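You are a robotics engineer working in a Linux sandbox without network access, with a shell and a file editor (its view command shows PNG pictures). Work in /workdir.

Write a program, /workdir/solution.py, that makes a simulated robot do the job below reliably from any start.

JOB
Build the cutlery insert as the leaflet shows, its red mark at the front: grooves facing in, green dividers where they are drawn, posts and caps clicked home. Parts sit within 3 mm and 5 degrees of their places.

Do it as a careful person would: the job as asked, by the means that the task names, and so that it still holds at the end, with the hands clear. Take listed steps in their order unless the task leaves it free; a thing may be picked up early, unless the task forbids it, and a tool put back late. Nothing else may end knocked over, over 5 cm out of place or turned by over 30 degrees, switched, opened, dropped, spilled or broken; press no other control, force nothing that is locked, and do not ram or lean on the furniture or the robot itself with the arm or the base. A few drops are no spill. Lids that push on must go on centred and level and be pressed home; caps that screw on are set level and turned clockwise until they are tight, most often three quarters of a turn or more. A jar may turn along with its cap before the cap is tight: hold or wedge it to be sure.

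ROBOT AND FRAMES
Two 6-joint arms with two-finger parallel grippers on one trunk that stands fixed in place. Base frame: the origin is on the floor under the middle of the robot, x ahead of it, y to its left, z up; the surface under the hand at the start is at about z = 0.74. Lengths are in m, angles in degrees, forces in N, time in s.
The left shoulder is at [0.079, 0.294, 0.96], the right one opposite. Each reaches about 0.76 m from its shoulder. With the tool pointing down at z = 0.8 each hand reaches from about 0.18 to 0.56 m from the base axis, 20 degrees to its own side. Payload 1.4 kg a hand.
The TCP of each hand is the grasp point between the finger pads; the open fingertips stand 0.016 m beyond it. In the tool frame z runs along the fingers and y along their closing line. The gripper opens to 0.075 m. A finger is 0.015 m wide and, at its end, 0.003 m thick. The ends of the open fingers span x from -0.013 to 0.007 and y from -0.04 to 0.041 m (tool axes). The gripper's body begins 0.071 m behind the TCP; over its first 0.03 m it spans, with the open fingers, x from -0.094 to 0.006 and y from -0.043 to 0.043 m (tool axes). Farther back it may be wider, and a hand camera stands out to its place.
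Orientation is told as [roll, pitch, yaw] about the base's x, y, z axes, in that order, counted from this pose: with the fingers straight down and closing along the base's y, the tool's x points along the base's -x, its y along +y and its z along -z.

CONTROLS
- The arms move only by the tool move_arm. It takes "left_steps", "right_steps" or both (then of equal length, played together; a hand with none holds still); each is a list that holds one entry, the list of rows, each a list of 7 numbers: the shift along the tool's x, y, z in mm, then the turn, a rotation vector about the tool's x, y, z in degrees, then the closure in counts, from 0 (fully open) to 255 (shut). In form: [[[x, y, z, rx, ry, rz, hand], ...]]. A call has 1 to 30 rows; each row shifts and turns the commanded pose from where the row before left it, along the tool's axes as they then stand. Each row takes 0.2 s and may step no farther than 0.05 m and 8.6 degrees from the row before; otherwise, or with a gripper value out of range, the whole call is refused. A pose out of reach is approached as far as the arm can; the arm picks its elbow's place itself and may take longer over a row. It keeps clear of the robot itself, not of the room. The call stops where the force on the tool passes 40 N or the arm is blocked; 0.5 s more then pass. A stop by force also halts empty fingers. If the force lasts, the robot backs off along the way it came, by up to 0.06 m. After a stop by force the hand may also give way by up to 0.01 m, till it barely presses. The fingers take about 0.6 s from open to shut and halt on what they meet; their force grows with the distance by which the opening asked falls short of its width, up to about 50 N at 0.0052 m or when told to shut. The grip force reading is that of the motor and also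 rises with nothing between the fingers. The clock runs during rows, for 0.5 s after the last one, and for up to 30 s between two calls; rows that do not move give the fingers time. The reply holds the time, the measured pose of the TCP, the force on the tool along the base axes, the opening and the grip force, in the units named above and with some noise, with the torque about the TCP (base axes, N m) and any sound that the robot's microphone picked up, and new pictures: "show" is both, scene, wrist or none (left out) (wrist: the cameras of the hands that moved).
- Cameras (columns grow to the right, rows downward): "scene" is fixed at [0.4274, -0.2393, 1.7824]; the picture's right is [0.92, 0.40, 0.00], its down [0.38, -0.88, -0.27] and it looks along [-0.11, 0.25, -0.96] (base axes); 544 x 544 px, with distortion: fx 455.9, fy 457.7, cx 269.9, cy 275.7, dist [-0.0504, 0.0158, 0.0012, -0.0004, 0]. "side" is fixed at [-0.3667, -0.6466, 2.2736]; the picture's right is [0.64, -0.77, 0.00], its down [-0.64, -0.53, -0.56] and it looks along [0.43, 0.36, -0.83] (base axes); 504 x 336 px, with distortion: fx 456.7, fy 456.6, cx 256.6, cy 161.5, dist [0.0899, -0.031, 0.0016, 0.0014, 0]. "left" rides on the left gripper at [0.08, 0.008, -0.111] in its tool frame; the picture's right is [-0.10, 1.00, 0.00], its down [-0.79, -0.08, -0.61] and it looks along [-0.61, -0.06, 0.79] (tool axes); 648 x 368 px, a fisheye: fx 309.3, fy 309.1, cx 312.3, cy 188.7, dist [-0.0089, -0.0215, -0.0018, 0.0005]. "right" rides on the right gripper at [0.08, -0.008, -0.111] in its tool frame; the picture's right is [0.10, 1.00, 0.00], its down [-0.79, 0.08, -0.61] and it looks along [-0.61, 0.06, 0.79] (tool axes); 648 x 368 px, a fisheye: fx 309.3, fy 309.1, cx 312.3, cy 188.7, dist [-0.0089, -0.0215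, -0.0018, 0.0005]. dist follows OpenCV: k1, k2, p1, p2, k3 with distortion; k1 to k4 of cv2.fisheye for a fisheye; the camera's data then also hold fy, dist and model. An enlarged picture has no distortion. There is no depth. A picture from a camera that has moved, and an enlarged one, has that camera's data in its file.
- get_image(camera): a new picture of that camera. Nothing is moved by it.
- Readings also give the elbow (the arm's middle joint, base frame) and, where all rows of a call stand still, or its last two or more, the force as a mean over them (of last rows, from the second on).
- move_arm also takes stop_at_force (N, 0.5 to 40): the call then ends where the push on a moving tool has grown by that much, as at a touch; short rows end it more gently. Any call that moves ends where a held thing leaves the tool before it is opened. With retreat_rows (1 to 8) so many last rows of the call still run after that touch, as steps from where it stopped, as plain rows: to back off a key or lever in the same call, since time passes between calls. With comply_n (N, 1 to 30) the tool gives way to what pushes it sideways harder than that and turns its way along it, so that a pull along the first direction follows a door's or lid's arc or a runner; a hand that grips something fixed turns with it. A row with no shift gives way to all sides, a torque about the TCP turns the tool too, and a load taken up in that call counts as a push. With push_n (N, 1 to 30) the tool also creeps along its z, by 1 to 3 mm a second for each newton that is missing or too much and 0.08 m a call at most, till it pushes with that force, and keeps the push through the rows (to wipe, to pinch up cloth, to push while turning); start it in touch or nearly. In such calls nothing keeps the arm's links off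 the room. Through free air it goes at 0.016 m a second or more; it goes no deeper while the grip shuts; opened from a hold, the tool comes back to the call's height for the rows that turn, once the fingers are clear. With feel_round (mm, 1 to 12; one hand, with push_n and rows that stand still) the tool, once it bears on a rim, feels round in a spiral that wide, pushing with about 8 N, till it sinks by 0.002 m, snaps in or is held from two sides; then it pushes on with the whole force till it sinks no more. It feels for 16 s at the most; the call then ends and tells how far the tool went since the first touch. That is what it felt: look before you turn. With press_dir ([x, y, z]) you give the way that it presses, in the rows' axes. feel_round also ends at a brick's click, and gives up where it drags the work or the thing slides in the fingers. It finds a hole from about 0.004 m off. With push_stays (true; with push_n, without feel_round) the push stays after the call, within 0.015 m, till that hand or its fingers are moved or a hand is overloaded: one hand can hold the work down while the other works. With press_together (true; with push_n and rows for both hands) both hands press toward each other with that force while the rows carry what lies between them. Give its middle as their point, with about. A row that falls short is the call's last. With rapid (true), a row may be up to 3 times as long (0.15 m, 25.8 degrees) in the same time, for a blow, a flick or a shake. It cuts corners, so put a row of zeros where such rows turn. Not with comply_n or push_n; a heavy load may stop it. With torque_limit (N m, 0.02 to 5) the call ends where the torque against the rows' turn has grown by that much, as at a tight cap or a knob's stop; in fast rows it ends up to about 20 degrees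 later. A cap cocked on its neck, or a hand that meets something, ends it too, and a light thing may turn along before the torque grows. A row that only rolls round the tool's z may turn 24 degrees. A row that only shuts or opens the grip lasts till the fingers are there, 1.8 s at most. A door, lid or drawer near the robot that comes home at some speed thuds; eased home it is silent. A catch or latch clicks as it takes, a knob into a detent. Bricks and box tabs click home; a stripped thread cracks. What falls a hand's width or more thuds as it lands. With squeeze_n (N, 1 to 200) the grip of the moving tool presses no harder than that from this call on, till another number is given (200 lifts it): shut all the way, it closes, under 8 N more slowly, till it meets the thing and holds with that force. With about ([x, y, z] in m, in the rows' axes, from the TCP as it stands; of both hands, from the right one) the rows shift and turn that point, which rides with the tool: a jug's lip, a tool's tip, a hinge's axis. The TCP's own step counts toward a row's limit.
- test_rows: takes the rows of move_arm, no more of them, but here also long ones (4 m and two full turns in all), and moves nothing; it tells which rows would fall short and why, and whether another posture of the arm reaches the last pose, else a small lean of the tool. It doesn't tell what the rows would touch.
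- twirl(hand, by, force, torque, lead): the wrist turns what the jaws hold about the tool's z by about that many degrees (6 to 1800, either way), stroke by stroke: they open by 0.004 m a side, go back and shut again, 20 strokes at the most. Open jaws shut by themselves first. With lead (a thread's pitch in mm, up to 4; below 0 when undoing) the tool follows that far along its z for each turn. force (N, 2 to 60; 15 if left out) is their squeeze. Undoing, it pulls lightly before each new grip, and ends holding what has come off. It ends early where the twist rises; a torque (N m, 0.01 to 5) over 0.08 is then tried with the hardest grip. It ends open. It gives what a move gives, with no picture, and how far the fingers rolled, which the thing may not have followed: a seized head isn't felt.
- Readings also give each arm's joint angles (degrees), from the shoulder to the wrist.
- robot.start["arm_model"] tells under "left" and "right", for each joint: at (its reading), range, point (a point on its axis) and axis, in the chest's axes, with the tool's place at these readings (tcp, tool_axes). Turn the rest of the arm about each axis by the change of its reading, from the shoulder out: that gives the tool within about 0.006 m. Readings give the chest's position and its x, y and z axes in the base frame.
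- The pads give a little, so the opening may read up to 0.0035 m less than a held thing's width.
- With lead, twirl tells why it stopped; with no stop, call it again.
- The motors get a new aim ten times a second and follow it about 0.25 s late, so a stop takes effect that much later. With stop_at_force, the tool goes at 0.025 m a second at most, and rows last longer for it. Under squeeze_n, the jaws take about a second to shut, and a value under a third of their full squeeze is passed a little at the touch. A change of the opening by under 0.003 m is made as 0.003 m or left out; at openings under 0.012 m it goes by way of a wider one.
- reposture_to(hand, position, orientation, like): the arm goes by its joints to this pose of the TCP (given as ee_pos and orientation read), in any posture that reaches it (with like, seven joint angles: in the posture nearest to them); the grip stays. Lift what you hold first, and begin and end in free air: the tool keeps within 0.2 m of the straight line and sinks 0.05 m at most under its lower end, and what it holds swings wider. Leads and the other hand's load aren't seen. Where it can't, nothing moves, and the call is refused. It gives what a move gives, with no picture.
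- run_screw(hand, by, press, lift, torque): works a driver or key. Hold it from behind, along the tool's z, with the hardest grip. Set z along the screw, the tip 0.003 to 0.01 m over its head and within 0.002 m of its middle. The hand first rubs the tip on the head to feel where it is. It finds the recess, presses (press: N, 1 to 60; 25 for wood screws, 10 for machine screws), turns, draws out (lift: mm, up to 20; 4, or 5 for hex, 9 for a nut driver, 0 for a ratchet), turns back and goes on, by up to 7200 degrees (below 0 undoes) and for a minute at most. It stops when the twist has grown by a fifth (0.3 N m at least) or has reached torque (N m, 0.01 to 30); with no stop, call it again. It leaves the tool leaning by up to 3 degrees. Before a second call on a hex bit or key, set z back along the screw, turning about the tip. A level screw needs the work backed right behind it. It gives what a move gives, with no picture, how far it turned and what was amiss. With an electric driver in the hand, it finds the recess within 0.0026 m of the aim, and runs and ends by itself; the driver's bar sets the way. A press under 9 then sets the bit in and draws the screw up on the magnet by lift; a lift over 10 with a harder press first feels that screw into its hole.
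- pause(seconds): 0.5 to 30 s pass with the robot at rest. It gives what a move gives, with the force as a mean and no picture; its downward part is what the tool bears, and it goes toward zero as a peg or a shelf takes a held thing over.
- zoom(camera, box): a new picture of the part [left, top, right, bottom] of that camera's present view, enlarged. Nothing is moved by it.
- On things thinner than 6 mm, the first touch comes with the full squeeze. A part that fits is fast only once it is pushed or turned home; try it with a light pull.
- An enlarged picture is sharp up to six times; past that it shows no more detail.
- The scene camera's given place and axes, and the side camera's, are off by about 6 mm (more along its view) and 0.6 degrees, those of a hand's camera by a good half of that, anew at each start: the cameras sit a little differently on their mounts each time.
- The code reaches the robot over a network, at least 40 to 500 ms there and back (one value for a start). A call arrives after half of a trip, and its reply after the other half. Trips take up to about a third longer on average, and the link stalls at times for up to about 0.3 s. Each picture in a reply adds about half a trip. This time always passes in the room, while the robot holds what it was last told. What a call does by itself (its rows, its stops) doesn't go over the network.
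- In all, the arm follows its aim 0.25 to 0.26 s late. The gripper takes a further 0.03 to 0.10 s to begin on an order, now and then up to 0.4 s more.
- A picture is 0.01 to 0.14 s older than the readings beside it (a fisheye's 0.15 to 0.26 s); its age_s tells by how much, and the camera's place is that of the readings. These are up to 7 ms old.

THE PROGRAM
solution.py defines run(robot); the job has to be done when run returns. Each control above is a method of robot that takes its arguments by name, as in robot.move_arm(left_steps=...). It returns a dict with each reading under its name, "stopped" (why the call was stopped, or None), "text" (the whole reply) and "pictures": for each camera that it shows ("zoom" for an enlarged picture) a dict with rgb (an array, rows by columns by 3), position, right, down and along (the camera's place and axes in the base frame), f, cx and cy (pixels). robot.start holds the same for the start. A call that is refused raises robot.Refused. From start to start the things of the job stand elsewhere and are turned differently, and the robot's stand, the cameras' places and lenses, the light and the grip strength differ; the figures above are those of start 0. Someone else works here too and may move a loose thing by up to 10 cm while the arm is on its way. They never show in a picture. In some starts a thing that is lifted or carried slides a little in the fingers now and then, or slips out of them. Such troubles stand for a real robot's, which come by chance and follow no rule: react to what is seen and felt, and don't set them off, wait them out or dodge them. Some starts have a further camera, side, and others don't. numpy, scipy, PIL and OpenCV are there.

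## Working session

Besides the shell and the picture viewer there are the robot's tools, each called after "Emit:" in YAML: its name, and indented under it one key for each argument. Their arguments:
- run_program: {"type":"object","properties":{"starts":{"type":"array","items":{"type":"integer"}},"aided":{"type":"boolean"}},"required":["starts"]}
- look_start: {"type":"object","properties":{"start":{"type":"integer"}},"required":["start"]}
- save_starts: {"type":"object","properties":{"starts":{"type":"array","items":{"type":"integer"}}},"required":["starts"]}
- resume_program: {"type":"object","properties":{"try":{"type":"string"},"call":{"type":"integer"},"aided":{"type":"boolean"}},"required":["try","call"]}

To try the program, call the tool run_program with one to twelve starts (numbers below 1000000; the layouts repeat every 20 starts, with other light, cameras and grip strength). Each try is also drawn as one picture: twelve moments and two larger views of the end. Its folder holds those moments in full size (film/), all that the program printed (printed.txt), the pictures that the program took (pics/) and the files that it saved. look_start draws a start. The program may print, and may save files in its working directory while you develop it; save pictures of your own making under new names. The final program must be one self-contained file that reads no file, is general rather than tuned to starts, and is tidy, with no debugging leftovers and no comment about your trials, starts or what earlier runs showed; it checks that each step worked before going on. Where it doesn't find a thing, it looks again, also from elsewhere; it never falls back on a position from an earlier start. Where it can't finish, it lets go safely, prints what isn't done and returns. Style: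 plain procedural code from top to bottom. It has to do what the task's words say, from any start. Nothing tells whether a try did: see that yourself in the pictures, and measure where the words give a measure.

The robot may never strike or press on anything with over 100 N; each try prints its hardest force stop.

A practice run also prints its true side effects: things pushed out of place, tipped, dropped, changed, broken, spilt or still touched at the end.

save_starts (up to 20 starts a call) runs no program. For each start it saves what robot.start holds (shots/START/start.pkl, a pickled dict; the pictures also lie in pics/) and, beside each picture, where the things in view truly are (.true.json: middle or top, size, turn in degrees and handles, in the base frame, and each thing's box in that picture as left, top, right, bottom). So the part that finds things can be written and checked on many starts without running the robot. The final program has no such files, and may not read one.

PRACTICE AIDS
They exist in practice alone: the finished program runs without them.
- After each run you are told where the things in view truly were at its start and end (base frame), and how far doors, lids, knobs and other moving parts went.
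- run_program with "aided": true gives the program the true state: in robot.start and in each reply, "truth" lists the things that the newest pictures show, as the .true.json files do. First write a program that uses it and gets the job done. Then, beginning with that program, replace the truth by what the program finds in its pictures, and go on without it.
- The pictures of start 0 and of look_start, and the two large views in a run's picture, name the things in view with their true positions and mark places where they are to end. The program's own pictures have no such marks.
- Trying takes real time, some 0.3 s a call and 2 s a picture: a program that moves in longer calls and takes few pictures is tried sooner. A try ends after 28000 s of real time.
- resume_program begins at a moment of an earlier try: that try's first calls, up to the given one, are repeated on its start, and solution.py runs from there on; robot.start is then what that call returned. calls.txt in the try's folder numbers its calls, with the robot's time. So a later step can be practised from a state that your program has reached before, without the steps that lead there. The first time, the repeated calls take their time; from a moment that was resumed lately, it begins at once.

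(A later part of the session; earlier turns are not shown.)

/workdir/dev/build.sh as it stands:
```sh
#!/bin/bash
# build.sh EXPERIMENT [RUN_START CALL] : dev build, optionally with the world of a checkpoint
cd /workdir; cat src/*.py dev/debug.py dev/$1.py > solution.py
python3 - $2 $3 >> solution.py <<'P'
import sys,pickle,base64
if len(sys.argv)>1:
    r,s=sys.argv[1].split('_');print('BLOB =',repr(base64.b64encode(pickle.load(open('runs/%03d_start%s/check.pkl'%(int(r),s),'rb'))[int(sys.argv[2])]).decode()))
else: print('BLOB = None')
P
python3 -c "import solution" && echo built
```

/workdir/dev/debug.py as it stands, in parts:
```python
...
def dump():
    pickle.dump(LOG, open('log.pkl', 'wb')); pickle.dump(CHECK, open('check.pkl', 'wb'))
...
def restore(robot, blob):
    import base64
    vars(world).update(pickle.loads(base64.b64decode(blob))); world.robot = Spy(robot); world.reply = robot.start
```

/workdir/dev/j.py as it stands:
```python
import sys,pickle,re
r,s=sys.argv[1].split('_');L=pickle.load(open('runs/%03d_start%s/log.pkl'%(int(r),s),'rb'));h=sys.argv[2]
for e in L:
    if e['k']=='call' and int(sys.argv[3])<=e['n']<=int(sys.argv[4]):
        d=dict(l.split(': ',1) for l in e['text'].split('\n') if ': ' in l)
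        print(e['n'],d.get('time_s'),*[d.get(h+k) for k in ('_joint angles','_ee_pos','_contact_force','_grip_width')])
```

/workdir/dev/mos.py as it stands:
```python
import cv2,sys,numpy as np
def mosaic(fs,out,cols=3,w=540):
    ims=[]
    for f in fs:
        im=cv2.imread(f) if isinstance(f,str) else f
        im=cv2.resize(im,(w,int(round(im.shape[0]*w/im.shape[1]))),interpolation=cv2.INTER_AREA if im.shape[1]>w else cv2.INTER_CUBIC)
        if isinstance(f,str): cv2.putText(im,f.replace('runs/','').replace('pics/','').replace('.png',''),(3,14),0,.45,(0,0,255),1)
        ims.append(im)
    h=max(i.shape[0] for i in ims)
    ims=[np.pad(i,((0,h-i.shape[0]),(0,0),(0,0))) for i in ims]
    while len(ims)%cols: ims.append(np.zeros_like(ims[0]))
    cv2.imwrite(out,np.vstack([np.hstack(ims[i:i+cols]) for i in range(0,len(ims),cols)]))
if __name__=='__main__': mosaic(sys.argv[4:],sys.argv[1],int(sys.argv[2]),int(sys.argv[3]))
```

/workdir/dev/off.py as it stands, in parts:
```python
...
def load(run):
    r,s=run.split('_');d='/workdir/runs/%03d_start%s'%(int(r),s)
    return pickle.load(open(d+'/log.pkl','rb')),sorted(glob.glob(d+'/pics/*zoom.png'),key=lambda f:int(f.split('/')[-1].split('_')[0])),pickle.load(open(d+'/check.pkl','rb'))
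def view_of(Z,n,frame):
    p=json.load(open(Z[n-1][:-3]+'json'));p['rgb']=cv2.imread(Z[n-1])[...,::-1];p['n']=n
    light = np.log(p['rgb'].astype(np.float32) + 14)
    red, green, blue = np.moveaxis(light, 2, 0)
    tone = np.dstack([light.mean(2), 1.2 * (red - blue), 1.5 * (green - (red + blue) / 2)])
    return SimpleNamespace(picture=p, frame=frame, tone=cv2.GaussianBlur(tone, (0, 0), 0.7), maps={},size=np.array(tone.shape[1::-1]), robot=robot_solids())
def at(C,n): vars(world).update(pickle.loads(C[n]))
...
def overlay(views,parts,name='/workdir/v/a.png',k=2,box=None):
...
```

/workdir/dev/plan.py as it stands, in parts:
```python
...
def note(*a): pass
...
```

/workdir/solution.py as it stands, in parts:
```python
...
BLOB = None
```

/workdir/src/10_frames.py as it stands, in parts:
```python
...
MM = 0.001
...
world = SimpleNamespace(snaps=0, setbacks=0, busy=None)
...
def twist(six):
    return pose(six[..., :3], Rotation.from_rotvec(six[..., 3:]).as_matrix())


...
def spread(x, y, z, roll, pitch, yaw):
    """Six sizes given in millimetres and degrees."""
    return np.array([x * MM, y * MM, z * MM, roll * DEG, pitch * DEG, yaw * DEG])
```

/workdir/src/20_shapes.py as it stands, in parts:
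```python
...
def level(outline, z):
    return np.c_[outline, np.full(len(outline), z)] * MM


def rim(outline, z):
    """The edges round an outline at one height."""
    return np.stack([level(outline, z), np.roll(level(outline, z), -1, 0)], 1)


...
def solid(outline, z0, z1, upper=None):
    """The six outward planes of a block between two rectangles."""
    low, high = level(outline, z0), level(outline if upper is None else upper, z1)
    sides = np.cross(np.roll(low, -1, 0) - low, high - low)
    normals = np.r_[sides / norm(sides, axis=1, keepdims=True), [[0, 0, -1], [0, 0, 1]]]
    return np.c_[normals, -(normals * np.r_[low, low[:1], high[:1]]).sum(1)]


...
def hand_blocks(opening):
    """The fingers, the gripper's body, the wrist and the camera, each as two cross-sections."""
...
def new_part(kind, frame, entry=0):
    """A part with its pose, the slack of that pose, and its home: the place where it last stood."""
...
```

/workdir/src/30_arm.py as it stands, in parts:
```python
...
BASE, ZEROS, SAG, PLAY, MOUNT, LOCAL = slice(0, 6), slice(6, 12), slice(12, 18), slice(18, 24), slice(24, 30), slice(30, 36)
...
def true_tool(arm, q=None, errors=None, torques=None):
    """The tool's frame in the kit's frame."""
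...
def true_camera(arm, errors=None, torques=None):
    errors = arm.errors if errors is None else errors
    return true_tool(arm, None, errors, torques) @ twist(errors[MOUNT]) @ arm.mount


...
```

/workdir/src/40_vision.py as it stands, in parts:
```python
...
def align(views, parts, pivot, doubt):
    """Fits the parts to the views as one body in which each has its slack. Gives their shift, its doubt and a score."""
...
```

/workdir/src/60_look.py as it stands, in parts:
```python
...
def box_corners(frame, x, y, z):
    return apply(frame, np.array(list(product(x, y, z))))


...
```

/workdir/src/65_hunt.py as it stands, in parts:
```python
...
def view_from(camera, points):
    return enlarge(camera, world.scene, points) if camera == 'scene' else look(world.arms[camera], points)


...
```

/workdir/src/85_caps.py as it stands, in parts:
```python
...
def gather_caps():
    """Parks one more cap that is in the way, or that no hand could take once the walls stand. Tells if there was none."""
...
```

```bash
cd /workdir && python3 dev/show.py 20_25 118 170 -k note,fit,call | cut -c1-175 | grep -v " kit "; python3 dev/show.py 20_33 222 240 -k note,fit,call | cut -c1-200| grep -v " kit "; python3 dev/show.py 20_39 396 405 -k note,fit,call | cut -c1-200| grep -v " kit "
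```

```text
n122 gripped 25.2 [ 0.52  0.24 -0.19 -0.14 -0.16  0.06]
n125 [179] post 0.59 [-0.26 -0.32  0.51 -0.07  0.9  -0.21] sd [0.12 0.09 0.12 0.51 0.32 0.4 ] [(68, 41), (69, 29)]
n128 [183] post 0.63 [ 0.25  0.09 -0.25 -0.54 -1.09 -0.56] sd [0.23 0.06 0.25 0.38 0.75 0.3 ] [(70, 22), (71, 78)]
n131 [187] post 0.70 [ 0.14  0.04 -0.12 -0.66 -0.25 -0.46] sd [0.19 0.06 0.24 0.27 0.68 0.26] [(72, 19), (73, 80)]
n134 hover [ 0.23  0.25 -4.37 -0.23  0.18 -0.55] [ 47.  62.  63.   9. 128.  31.]
n135 landed 3.7 [ 0.59 -0.74  3.77 -0.84 -0.23 -0.55] [-1.2, 0.5, -0.2]
n136 landed 6.4 [ 0.33 -0.93  6.43 -0.88 -0.25 -0.59] [-0.5, 0.9, 0.6]
n138 [202] post 0.69 [ 0.29  0.06 -0.44 -0.05 -0.28 -0.07] sd [0.2  0.07 0.27 0.28 0.78 0.26] [(75, 14), (76, 73)]
n138 seen in 6.3 [ 0.49 -0.83  6.36 -0.84  0.06 -0.67]
n139 pressed 20 4 False [-2.0, 2.4, 1.1] [-0.2  0.1  0.  -0.1 -0.1  0.1]
n140 pressed 26 5 False [3.4, -4.2, -0.6] [ 0.   0.3 -0.6  0.4  0.2  0.1]
n141 move_arm stopped in row 8 (left hand): the arm was blocked; the commanded pose is now the measured one ['stopped in row 8 (left hand): the arm was blocked; the commanded 
n142 pressed 32 6 False [0.2, -0.7, -1.1] [-0.2 -0.4  1.1 -1.4  0.3  0.4]
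n142 seated [-0.45 -1.14 -3.34 -0.23  0.66 -1.1 ] [0.2, -0.7, -1.1]
n146 [216] post 0.69 [-0.34  0.68  1.4   0.08  0.26  0.04] sd [0.13 0.07 0.07 0.11 0.22 0.19] [(77, 75), (78, 121)]
n146 put post [-0.34  0.68  1.4   0.08  0.26  0.04]
n146 touch post right 0.8 [23. 52. 64. 40. 91. -2.] [0. 0. 0.]
n151 [224] post 0.74 [ 0.14 -0.16 -0.07 -0.2   0.24 -0.64] sd [0.19 0.13 0.23 0.16 0.2  0.23] [(80, 127)]
n160 pressed 24 3 False [5.6, 1.8, 0.0] [-0.2  0.2  0.5 -1.2  0.4 -0.1]
n161 pressed 31 4 False [-0.2, -1.3, -1.7] [-0.4  2.2 -0.2 -2.1  0.4 -0. ]
n162 pressed 37 5 False [5.9, 1.6, -2.8] [-0.3  2.4 -0.9 -1.9  0.7 -0.1]
n165 [248] post 0.14 [ 0.01 -0.01  6.69  0.51 -0.77 -0.19] sd [0.18 0.16 0.17 0.21 0.27 0.2 ] [(82, 93), (83, 144)]
n165 [249] post 0.19 [ 1.34  0.3  10.28  2.51 -3.94  0.09] sd [0.16 0.14 0.13 0.19 0.22 0.24] [(82, 96), (83, 148)]
n165 [250] post 0.63 [-6.04 -2.63 28.97  1.94 -3.45  1.47] sd [0.13 0.12 0.1  0.11 0.13 0.16] [(82, 90), (83, 156)]
n165 put post [-6.04 -2.63 28.97  1.94 -3.45  1.47]
n165 touch post right 0.8 [23. 47. 67. 42. 91. -2.] [0. 0. 0.]
n169 [257] post 0.17 [-0.26  2.56  0.18 -0.66  1.63 -4.14] sd [0.32 0.23 0.26 0.3  0.39 0.36] [(85, 126)]
n169 [258] post 0.24 [ 7.78  6.15  0.27  0.18  0.76 -5.48] sd [0.27 0.18 0.25 0.27 0.35 0.32] [(85, 120)]
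n169 ! trouble the post is not where it was
n222 [377] long wall 0.72 [-0.   -0.22 -0.04 -0.16  0.1   0.07] sd [0.21 0.14 0.27 0.16 0.25 0.04] [(109, 183)]
n227 gripped 9.6 [ 0.81 -0.33  0.49 -0.04  0.19  0.69]
n230 [390] long wall 0.63 [ 0.6  -0.04  0.11 -0.11 -0.28 -0.21] sd [0.08 0.04 0.13 0.18 0.09 0.04] [(111, 69), (112, 135)]
n231 move_arm stopped in row 6 (left hand): the held thing left the tool; the commanded pose is now the measured one ['stopped in row 6 (left hand): the held thing left the tool; the commanded pose is
n232 ! trouble the left arm was stopped: stopped in row 6 (left hand): the held thing left the tool; the commanded pose is now the measured one
n235 [396] long wall 0.27 [ -2.18 -26.21  -0.8    0.4   -0.21   0.6 ] sd [0.48 0.55 0.49 0.48 0.44 0.21] [(113, 169)]
n236 likely [(0.48, [30.0, 375.0]), (0.42, [55.0, 360.0]), (0.41, [30.0, 365.0]), (0.39, [75.0, 360.0]), (0.39, [10.0, 295.0]), (0.38, [75.0, 295.0]), (0.38, [75.0, 295.0]), (0.36, [-90.0, 240.0])]
n237 [398] long wall 0.37 [-0.06 -1.09  0.12 -0.06  0.66  0.93] sd [0.35 0.47 0.48 0.48 0.38 0.19] [(115, 173)]
n238 [399] long wall 0.36 [-4.62 -0.66  0.01 -0.3   0.34  0.95] sd [0.25 0.44 0.48 0.45 0.37 0.19] [(116, 174)]
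n239 likely [(0.5, [-110.0, 0.0]), (0.45, [-110.0, -115.0]), (0.45, [-110.0, -50.0]), (0.43, [-125.0, 220.0]), (0.43, [-115.0, 55.0]), (0.43, [-115.0, 80.0]), (0.39, [-110.0, 15.0]), (0.38, [-115.0, 1
n240 [401] long wall 0.26 [-2.54  0.03  0.    0.02 -0.19 -2.06] sd [0.43 0.46 0.49 0.45 0.46 0.17] [(118, 181)]
n399 [656] short wall 0.76 [-0.1   0.05 -0.14 -0.11  0.03 -0.03] sd [0.31 0.09 0.25 0.11 0.21 0.03] [(185, 242)]
n402 gripped 9.5 [-0.11 -0.69 -0.65 -0.33 -0.19  0.11]
n403 move_arm stopped in row 6 (left hand): the held thing left the tool; the commanded pose is now the measured one ['stopped in row 6 (left hand): the held thing left the tool; the commanded pose is
n404 ! trouble the left arm was stopped: stopped in row 6 (left hand): the held thing left the tool; the commanded pose is now the measured one
```

```bash
cd /workdir && python3 dev/show.py 20_25 -p 216 224 250 w600; cp v/a.png v/b.png;  python3 dev/show.py 20_33 -p 390 396 398 w600; cp v/a.png v/c.png; python3 dev/mos.py v/a.png 1 1500 v/b.png v/c.png; cat runs/020_start33/printed.txt | tail -5;  cat runs/020_start39/printed.txt | tail -5
```

```text
no hand can bring a long wall to its place
```

View /workdir/v/a.png

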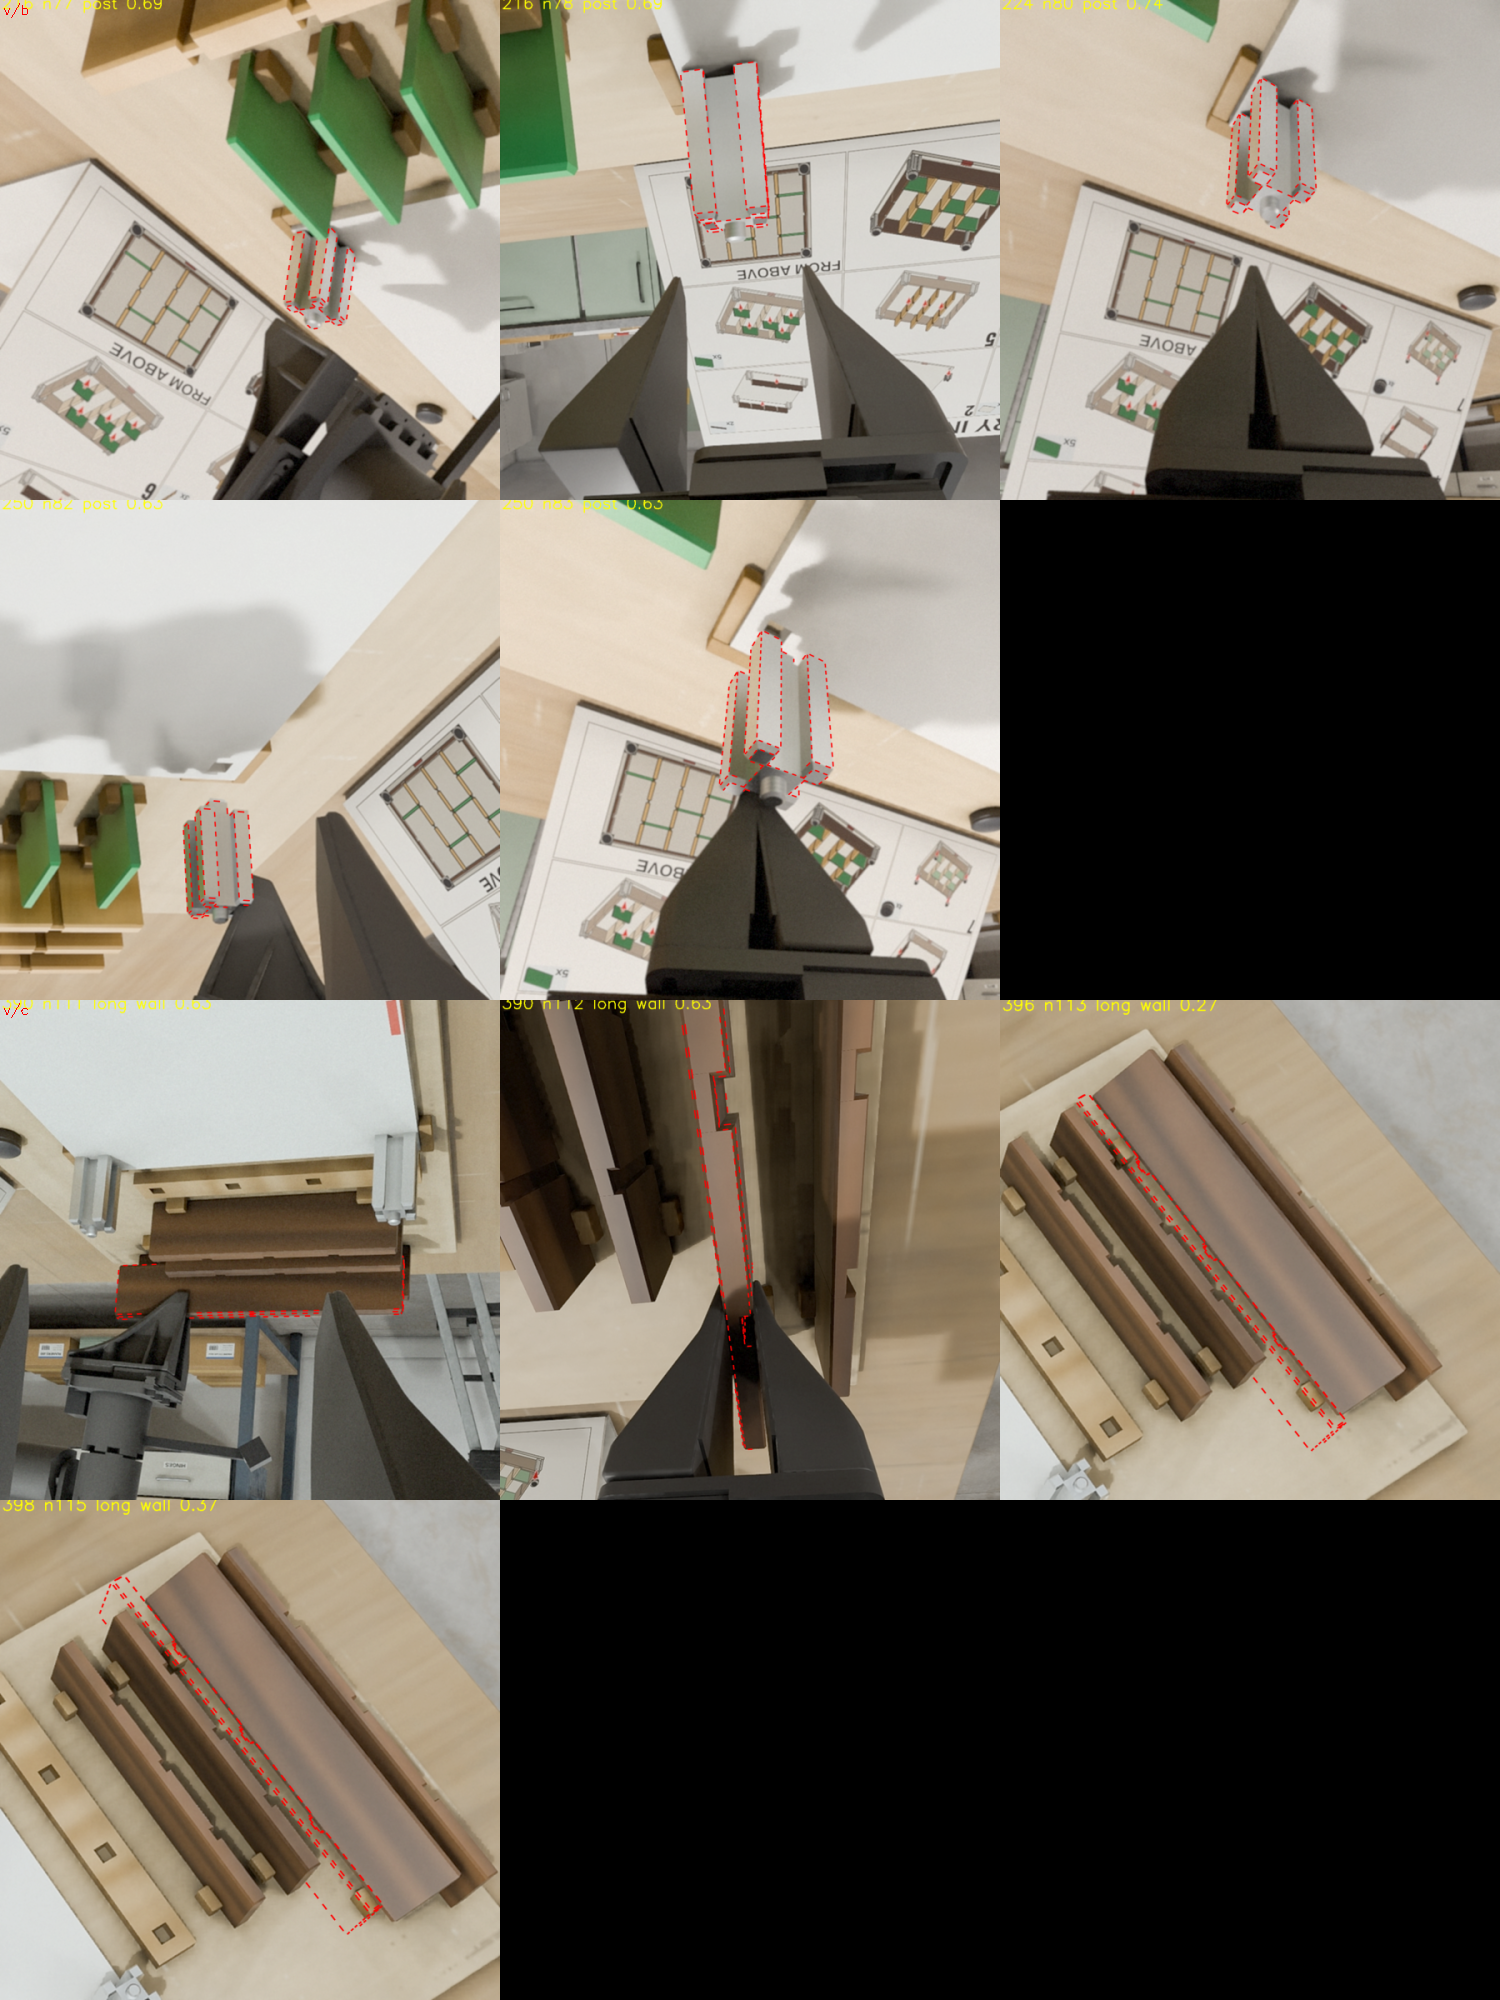

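```bash
cd /workdir
python3 dev/show.py 20_30 30 45 -k note,fit,steer,call | cut -c1-175; python3 dev/j.py 20_30 right 36 44 | cut -c1-170; python3 dev/show.py 20_35 918 924 -k note,call | cut -c1-420;  python3 dev/j.py 20_35 left 919 924 | cut -c1-170; python3 dev/show.py 20_39 880 888 -k note,call | cut -c1-420; python3 dev/j.py 20_39 right 885 888 | cut -c1-170
```

```text
n30 [40] kit 0.65 [-0.11 -0.19  0.17 -0.02  0.01  0.04] sd [0.45 0.41 0.26 0.04 0.04 0.06] [(22, 1118)]
n33 [43] kit 0.59 [  9.98  -4.55 -12.37  -1.23  -0.04   2.01] sd [0.55 0.68 0.61 0.3  0.22 0.18] [(23, 170)]
n34 [44] kit 0.77 [-0.12 -0.28  0.14 -0.02  0.01  0.02] sd [0.55 0.51 0.41 0.04 0.04 0.07] [(24, 241)]
n34 [45] cap 0.77 [ 0.49  0.04 -0.05 -0.38 -0.57  0.02] sd [0.2  0.13 0.11 0.42 0.42 1.5 ] [(23, 19), (24, 31)]
n36 [47] kit 0.64 [-0.37  3.3  -0.69  0.58 -0.13  0.2 ] sd [0.21 0.42 0.5  0.22 0.1  0.14] [(25, 184)]
n36 {'e': array([-1.  ,  0.73,  3.56,  0.15,  0.38,  0.02]), 'lead': array([0.48, 1.13, 2.55, 0.58, 0.88, 1.  ])}
n37 {'e': array([0.88, 0.36, 3.73, 0.05, 0.22, 0.03]), 'lead': array([0.48, 1.21, 2.38, 0.8 , 0.92, 0.95])}
n38 {'e': array([-3.68, -1.01, -2.51, -0.14,  0.82,  0.06]), 'lead': array([0.48, 1.36, 1.96, 0.77, 0.92, 0.95])}
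n39 {'e': array([-1.29, -0.73,  0.05, -0.14,  0.53,  0.26]), 'lead': array([0.48, 1.38, 1.94, 0.95, 0.92, 0.88])}
n40 {'e': array([ 4.  ,  1.57,  3.63,  0.24, -0.17,  0.19]), 'lead': array([0.48, 1.29, 1.52, 1.01, 0.92, 0.83])}
n41 {'e': array([-4.81, -1.36, -6.2 , -0.24,  1.18,  0.21]), 'lead': array([0.48, 1.26, 1.19, 0.95, 0.92, 0.83])}
n42 {'e': array([-1.68, -1.03, -2.87, -0.13,  0.65,  0.11]), 'lead': array([0.48, 1.35, 1.22, 1.03, 0.97, 0.84])}
n43 {'e': array([ 0.46,  0.17, -0.74,  0.04,  0.29,  0.17]), 'lead': array([0.48, 1.4 , 1.2 , 0.96, 0.97, 0.84])}
n44 gripped 0.0 [ 0.94 -1.66 -0.73  0.4  -0.15  0.11]
n44 ! trouble the fingers missed the cap
37 60.5 [19.0, 71.5, 0.0, 48.4, 19.6, 112.4, 28.6] [0.6753, -0.1349, 0.7684] [7.8, 2.8, -1.0] 0.05
38 61.4 [18.9, 71.5, 0.0, 47.2, 20.0, 112.5, 28.6] [0.6801, -0.1335, 0.7758] [-0.6, -1.5, -0.6] 0.05
39 62.4 [18.9, 71.5, 0.0, 47.7, 20.1, 112.6, 29.0] [0.6781, -0.1349, 0.7727] [4.0, 1.6, -0.6] 0.05
40 63.4 [18.9, 71.1, 0.0, 49.0, 20.2, 112.7, 28.6] [0.6726, -0.1372, 0.7684] [-1.3, -0.2, -0.9] 0.05
41 64.4 [18.9, 71.0, 0.0, 47.5, 19.7, 112.7, 28.7] [0.6815, -0.1344, 0.7801] [-2.1, -1.2, 0.0] 0.05
42 65.3 [18.9, 71.1, 0.0, 47.9, 20.0, 112.5, 28.6] [0.6784, -0.1348, 0.7761] [2.5, 0.7, 1.0] 0.05
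43 66.3 [18.9, 71.1, 0.0, 48.1, 20.4, 112.6, 28.6] [0.6763, -0.1359, 0.7735] [-1.4, -1.3, 0.1] 0.05
44 67.7 [19.0, 71.2, 0.0, 48.1, 20.7, 112.7, 28.6] [0.6749, -0.1362, 0.7725] [-2.8, -0.6, 0.4] 0.0
n922 move_arm None ["left hand out of reach, approached as far as the arm can: row 3 (row 3: the arm would meet the robot's body; short by 0.003 m and 0.0 degrees)"]
n923 ! trouble the left arm was stopped: out of reach
919 1471.4 [43.7, 19.3, 0.0, 130.0, 27.0, 92.6, 62.2] [0.2396, 0.0847, 0.7863] [1.4, -0.2, 1.1] 0.0499
922 1474.7 [43.5, 23.3, 0.0, 131.6, 21.2, 92.3, 61.8] [0.2397, 0.0856, 0.7633] [-0.5, 0.4, 2.2] 0.0499
923 1475.7 [43.5, 23.2, 0.0, 131.6, 21.3, 92.4, 61.9] [0.2396, 0.0854, 0.7637] [0.2, -0.8, 0.1] 0.0499
924 1478.9 [43.1, 9.1, 0.0, 125.5, 40.8, 92.4, 61.1] [0.2407, 0.0879, 0.8489] [0.6, 0.2, -0.6] 0.0499
n887 move_arm None ["right hand out of reach, approached as far as the arm can: row 1 (row 1: the arm can't take that pose from this posture; short by 0.023 m and 3.0 degrees)"]
n888 ! trouble the right arm was stopped: out of reach
885 1161.6 [43.9, 70.9, 0.0, 24.5, 58.1, 61.0, -41.5] [0.4498, 0.151, 0.8591] [2.3, 2.8, 1.2] 0.0049
886 1162.6 [43.9, 72.5, 0.0, 18.5, 62.5, 60.9, -41.5] [0.4484, 0.1506, 0.8716] [1.1, 0.6, 0.5] 0.0049
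887 1163.5 [43.9, 72.4, 0.0, 18.5, 62.5, 60.9, -41.5] [0.4483, 0.1507, 0.8718] [0.8, 0.8, 0.6] 0.0049
888 1164.4 [43.8, 72.7, 0.0, 17.4, 63.2, 60.9, -41.5] [0.4492, 0.1504, 0.8746] [0.8, 2.0, -1.0] 0.0049
```

```bash
cd /workdir && python3 dev/show.py 20_30 -p 43 45 47 w600; python3 dev/show.py 20_39 840 888 -k note | cut -c1-170 | tail -12
```

```text
n849 hover [-0.24  0.25 -2.54 -0.93 -0.41  0.02] [ 47.  54.  59.  36. 119.  37.]
n850 landed -1.0 [-0.88  0.78 -0.72  0.59 -1.09  0.15] [-1.8, -0.2, 0.4]
n851 landed 4.9 [-0.6   1.87  5.43  0.91 -1.35  0.2 ] [-0.1, 0.2, 0.5]
n853 seen in 4.2 [-0.38  1.42  4.7   0.82 -1.01  0.06]
n854 seated [ -0.41   1.97 -24.89   0.15  -0.48   0.1 ] [0.5, -0.5, 1.9]
n858 put green divider [ 0.22 -0.3  -0.3   0.19 -0.13 -0.14]
n858 checkpoint 858 calls+zooms
n858 carry green divider right 5.7 lean 0 w 6.0 grip [-6.67  0.   42.84] [  0. -40.   0.] to [-52.  103.5]
n869 gripped 4.9 [ 1.11  0.37  0.2  -0.22  0.    0.18]
n888 ! trouble the right arm was stopped: out of reach
```

View /workdir/v/a.png

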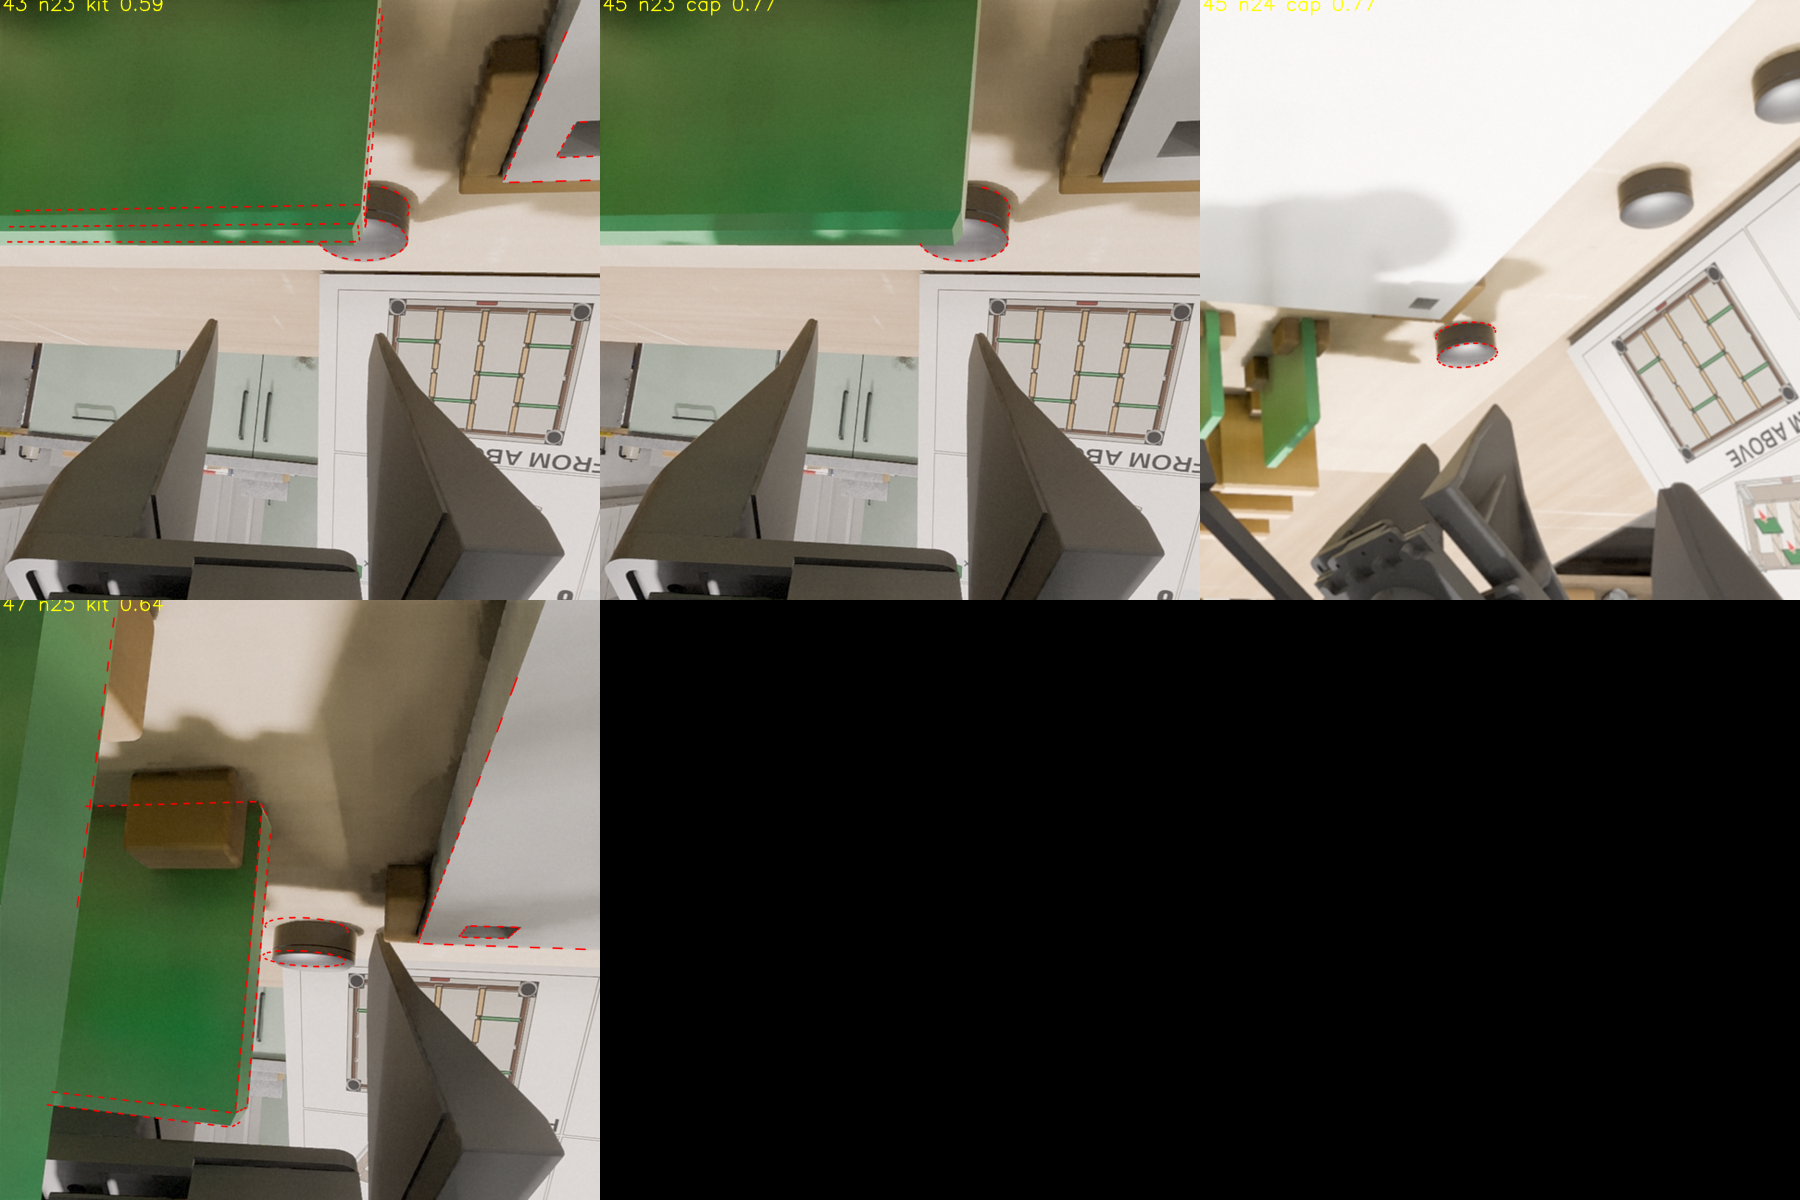

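```bash
cd /workdir && python3 dev/show.py 20_30 -k note | grep -E "checkpoint|carry|tips" | head -4 | cut -c1-150; cat > dev/x6.py <<'E'
_look = look
def look(arm, points=None):
    v = _look(arm, points)
    if arm.hand == 'right' and points is None:
        cap = world.busy; c = new_part('cap', cap.pose)
        for cam in ('scene', 'left'):
            w = view_from(cam, box_corners(np.eye(4), (-0.03, 0.18), (-0.24, -0.15), (0, 0.05)))
            world.parts.remove(cap) if 0 else None
            s, _, sc = align([w], [cap], cap.pose, np.diag(spread(6, 6, .1, .1, .1, .1) ** 2)); note('!', cam, sc, (s @ cap.pose)[:3, 3] / MM, true_tool(arm)[:3, 3] / MM, true_camera(arm)[:3, 3] / MM)
    return v
def run(robot):
    try:
        restore(robot, BLOB); gather_caps()
    except Trouble as t: note('TROUBLE', t)
    finally: dump()
E

```

```text
n21 tips left [ 1.4  -1.34  2.7 ] 17
n27 tips right [ 2.02 -5.09 -8.45] 20
n29 checkpoint 29 calls+zooms
n29 carry cap right 7.2 lean 0 w 28.0 grip [-9.04  2.42 18.76] [-15. -45.   0.] to [-190. -180.]
```

```bash
cd /workdir && for d in runs/020_*; do python3 dev/show.py 20_${d#*start} -k note | grep tips | cut -d' ' -f3- | tr '\n' ' '; echo ${d#*start}; done; dev/build.sh x6 20_30 29
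```

```text
left [ 2.1  -2.27  2.35] 17 right [ 0.68 -3.47 -3.4 ] 20 22
left [-0.21 -0.07 -2.39] 17 right [-6.36 -3.53  3.19] 20 25
left [ 0.52 -1.15  3.6 ] 17 right [ 1.78 -0.58  1.1 ] 20 26
left [-4.15 -1.67  5.85] 17 right [1.04 0.13 1.11] 20 27
left [-4.01 -0.49  0.1 ] 17 right [-3.66 -1.    4.25] 20 28
left [-0.41  1.08  3.34] 17 right [1.12 1.57 0.07] 20 29
left [ 1.4  -1.34  2.7 ] 17 right [ 2.02 -5.09 -8.45] 20 30
left [ 0.33 -3.66  6.86] 17 right [ 0.79 -1.09  0.54] 20 31
left [-0.23 -0.71  1.01] 17 right [-1.42  4.58 -0.83] 20 32
left [-0.22  0.46  5.68] 17 right [-2.49  2.04  3.82] 20 33
left [-3.93  3.63  0.19] 17 right [-1.6  -3.47  8.04] 20 35
left [-3.02 -1.8   4.59] 18 right [4.46 0.22 1.34] 21 39
built
```

Emit:
resume_program:
  try: "020_start30"
  call: 29

```text
start 30: the program ran to its end; ended at 70 s after 20 calls; force stops 0; side effects: none; picture: runs/021_start30/film.png
truly, at the start (base frame, m): long dark wall middle [0.57, 0.412, 0.777], turned 0.0 degrees; short dark wall middle [0.54, 0.33, 0.777], turned 0.0 degrees; long dark wall middle [0.57, 0.371, 0.777], turned 0.0 degrees; short dark wall middle [0.54, 0.289, 0.777], turned 0.0 degrees; pale long divider middle [0.54, -0.23, 0.777], turned 0.0 degrees; pale long divider middle [0.54, -0.271, 0.777], turned 0.0 degrees; pale long divider middle [0.54, -0.312, 0.777], turned 0.0 degrees; green cross divider middle [0.43, -0.162, 0.777], turned -90.0 degrees; green cross divider middle [0.475, -0.162, 0.777], turned -90.0 degrees; green cross divider middle [0.52, -0.162, 0.777], turned -90.0 degrees; green cross divider middle [0.565, -0.162, 0.777], turned -90.0 degrees; green cross divider middle [0.61, -0.162, 0.777], turned -90.0 degrees; slotted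 corner post middle [0.435, 0.242, 0.786], turned -90.0 degrees; black post cap middle [0.71, 0.155, 0.758], turned -90.0 degrees; slotted corner post middle [0.497, 0.242, 0.786], turned -90.0 degrees; black post cap middle [0.71, 0.085, 0.758], turned -90.0 degrees
truly, at the end (base frame, m): long dark wall middle [0.57, 0.412, 0.777], turned 0.0 degrees; short dark wall middle [0.54, 0.33, 0.777], turned 0.0 degrees; long dark wall middle [0.57, 0.371, 0.777], turned 0.0 degrees; short dark wall middle [0.54, 0.289, 0.777], turned 0.0 degrees; pale long divider middle [0.54, -0.23, 0.777], turned 0.0 degrees; pale long divider middle [0.54, -0.271, 0.777], turned 0.0 degrees; pale long divider middle [0.54, -0.312, 0.777], turned 0.0 degrees; green cross divider middle [0.43, -0.162, 0.777], turned -90.0 degrees; green cross divider middle [0.475, -0.162, 0.777], turned -90.0 degrees; green cross divider middle [0.52, -0.162, 0.777], turned -90.0 degrees; green cross divider middle [0.565, -0.162, 0.777], turned -90.0 degrees; green cross divider middle [0.61, -0.162, 0.777], turned -90.0 degrees; slotted corner post middle [0.435, 0.242, 0.786], turned -90.0 degrees; black post cap middle [0.71, 0.155, 0.758], turned -90.0 degrees; slotted corner post middle [0.497, 0.242, 0.786], turned -90.0 degrees; black post cap middle [0.71, 0.085, 0.758], turned -90.0 degrees
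```

```bash
cd /workdir && python3 dev/show.py 21_30 -k note,fit | cut -c1-150; python3 dev/show.py 21_30 -z 7 8 9 w600
```

```text
n0 checkpoint 0 calls+zooms
n0 carry cap right 7.2 lean 0 w 28.0 grip [-9.04  2.42 18.76] [-15. -45.   0.] to [-190. -180.]
n1 [2] kit 0.65 [-0.1  -0.27  0.08 -0.04  0.01  0.04] sd [0.45 0.41 0.26 0.04 0.04 0.06] [(1, 1119)]
n4 [5] kit 0.51 [ 10.22  -3.79 -11.81  -0.87  -0.01   1.99] sd [0.52 0.72 0.72 0.35 0.21 0.18] [(2, 171)]
n5 [6] cap 0.00 [-0.  0.  0. -0.  0. -0.] sd [6.  6.  0.1 0.1 0.1 0.1] [(3, 0)]
n5 ! scene 0 [ 151.04 -186.81   -0.02] [ 152.21 -202.5    47.91] [  11.9  -175.9    74.61]
n6 [8] kit 0.67 [-0.18 -0.32  0.12 -0.01  0.01  0.08] sd [0.55 0.49 0.39 0.04 0.05 0.05] [(4, 405)]
n6 [9] cap 0.76 [-0.19  0.68 -0.01  0.    0.    0.  ] sd [0.22 0.32 0.1  0.1  0.1  0.1 ] [(4, 31)]
n6 ! left 0.7620527022216131 [ 150.85 -186.13   -0.03] [ 152.21 -202.5    47.91] [  11.9  -175.9    74.61]
n7 [11] kit 0.75 [-0.15 -0.28  0.17 -0.01  0.01 -0.01] sd [0.52 0.49 0.43 0.04 0.04 0.06] [(5, 242)]
n7 [12] cap 0.73 [ 0.46 -0.01 -0.13  0.05 -0.17 -0.01] sd [0.21 0.16 0.12 0.45 0.48 1.5 ] [(2, 14), (5, 31)]
n9 [14] kit 0.64 [-0.52  2.7  -1.95  0.33 -0.15  0.15] sd [0.19 0.42 0.46 0.22 0.09 0.13] [(6, 185)]
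n10 [15] cap 0.00 [ 0.  0.  0.  0. -0. -0.] sd [6.  6.  0.1 0.1 0.1 0.1] [(7, 0)]
n10 ! scene 0 [ 151.5  -186.82   -0.15] [ 143.79 -184.12   14.28] [   2.95 -159.51   40.  ]
n11 [17] kit 0.63 [-0.06 -0.31 -0.04 -0.03 -0.    0.04] sd [0.52 0.48 0.42 0.04 0.04 0.05] [(8, 362)]
n11 [18] cap 0.63 [-1.8   2.19  0.    0.   -0.    0.  ] sd [0.28 0.51 0.1  0.1  0.1  0.1 ] [(8, 15)]
n11 ! left 0.6322249451147078 [ 149.7  -184.63   -0.15] [ 143.79 -184.12   14.28] [   2.95 -159.51   40.  ]
n20 gripped 0.0 [ 1.01  0.49 -0.65 -0.    0.08  0.22]
n20 TROUBLE the fingers missed the cap
```

View /workdir/v/a.png

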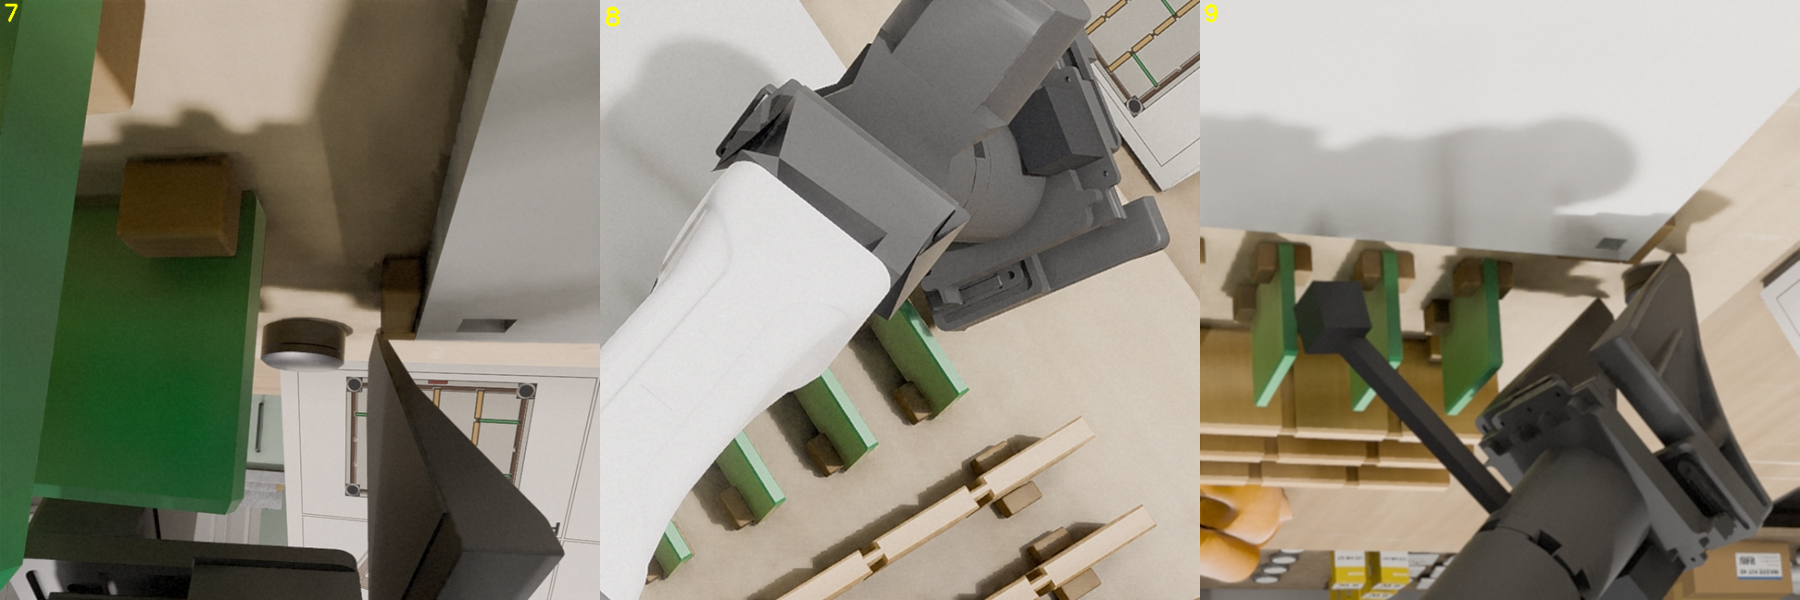

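```bash
cd /workdir && cat > dev/t6.py <<'E'
from off import *
L,Z,C=load('21_30'); at(C,0)
e=L[17]; n,_,f=e['views'][0]; f=L[18]['views'][0][2]
v=view_of(Z,n+1,f); v.robot=v.robot[:0]
arm=world.arms['right']; cam=L[14]['views'][0][2]
tcp=np.array([143.79,-184.12,14.28])*MM
T=cam@inv(twist(arm.errors[MOUNT])@arm.mount); T[:3,3]=tcp
bl=hand_blocks(50)
edges=np.array([edge for (low, z0), (high, z1) in bl for edge in (*rim(low, z0), *rim(high, z1), *np.stack([level(low, z0), level(high, z1)], 1))])
p=new_part('cap',T); p.shape=SimpleNamespace(edges=edges,solids=np.array([solid(l,z0,z1,h) for (l,z0),(h,z1) in bl]))
overlay([v],[p]+world.parts,k=2)
print(arm.mount[:3,3]/MM)
E
cd dev; python3 t6.py
```

```text
[  83.14  -13.07 -119.64]
```

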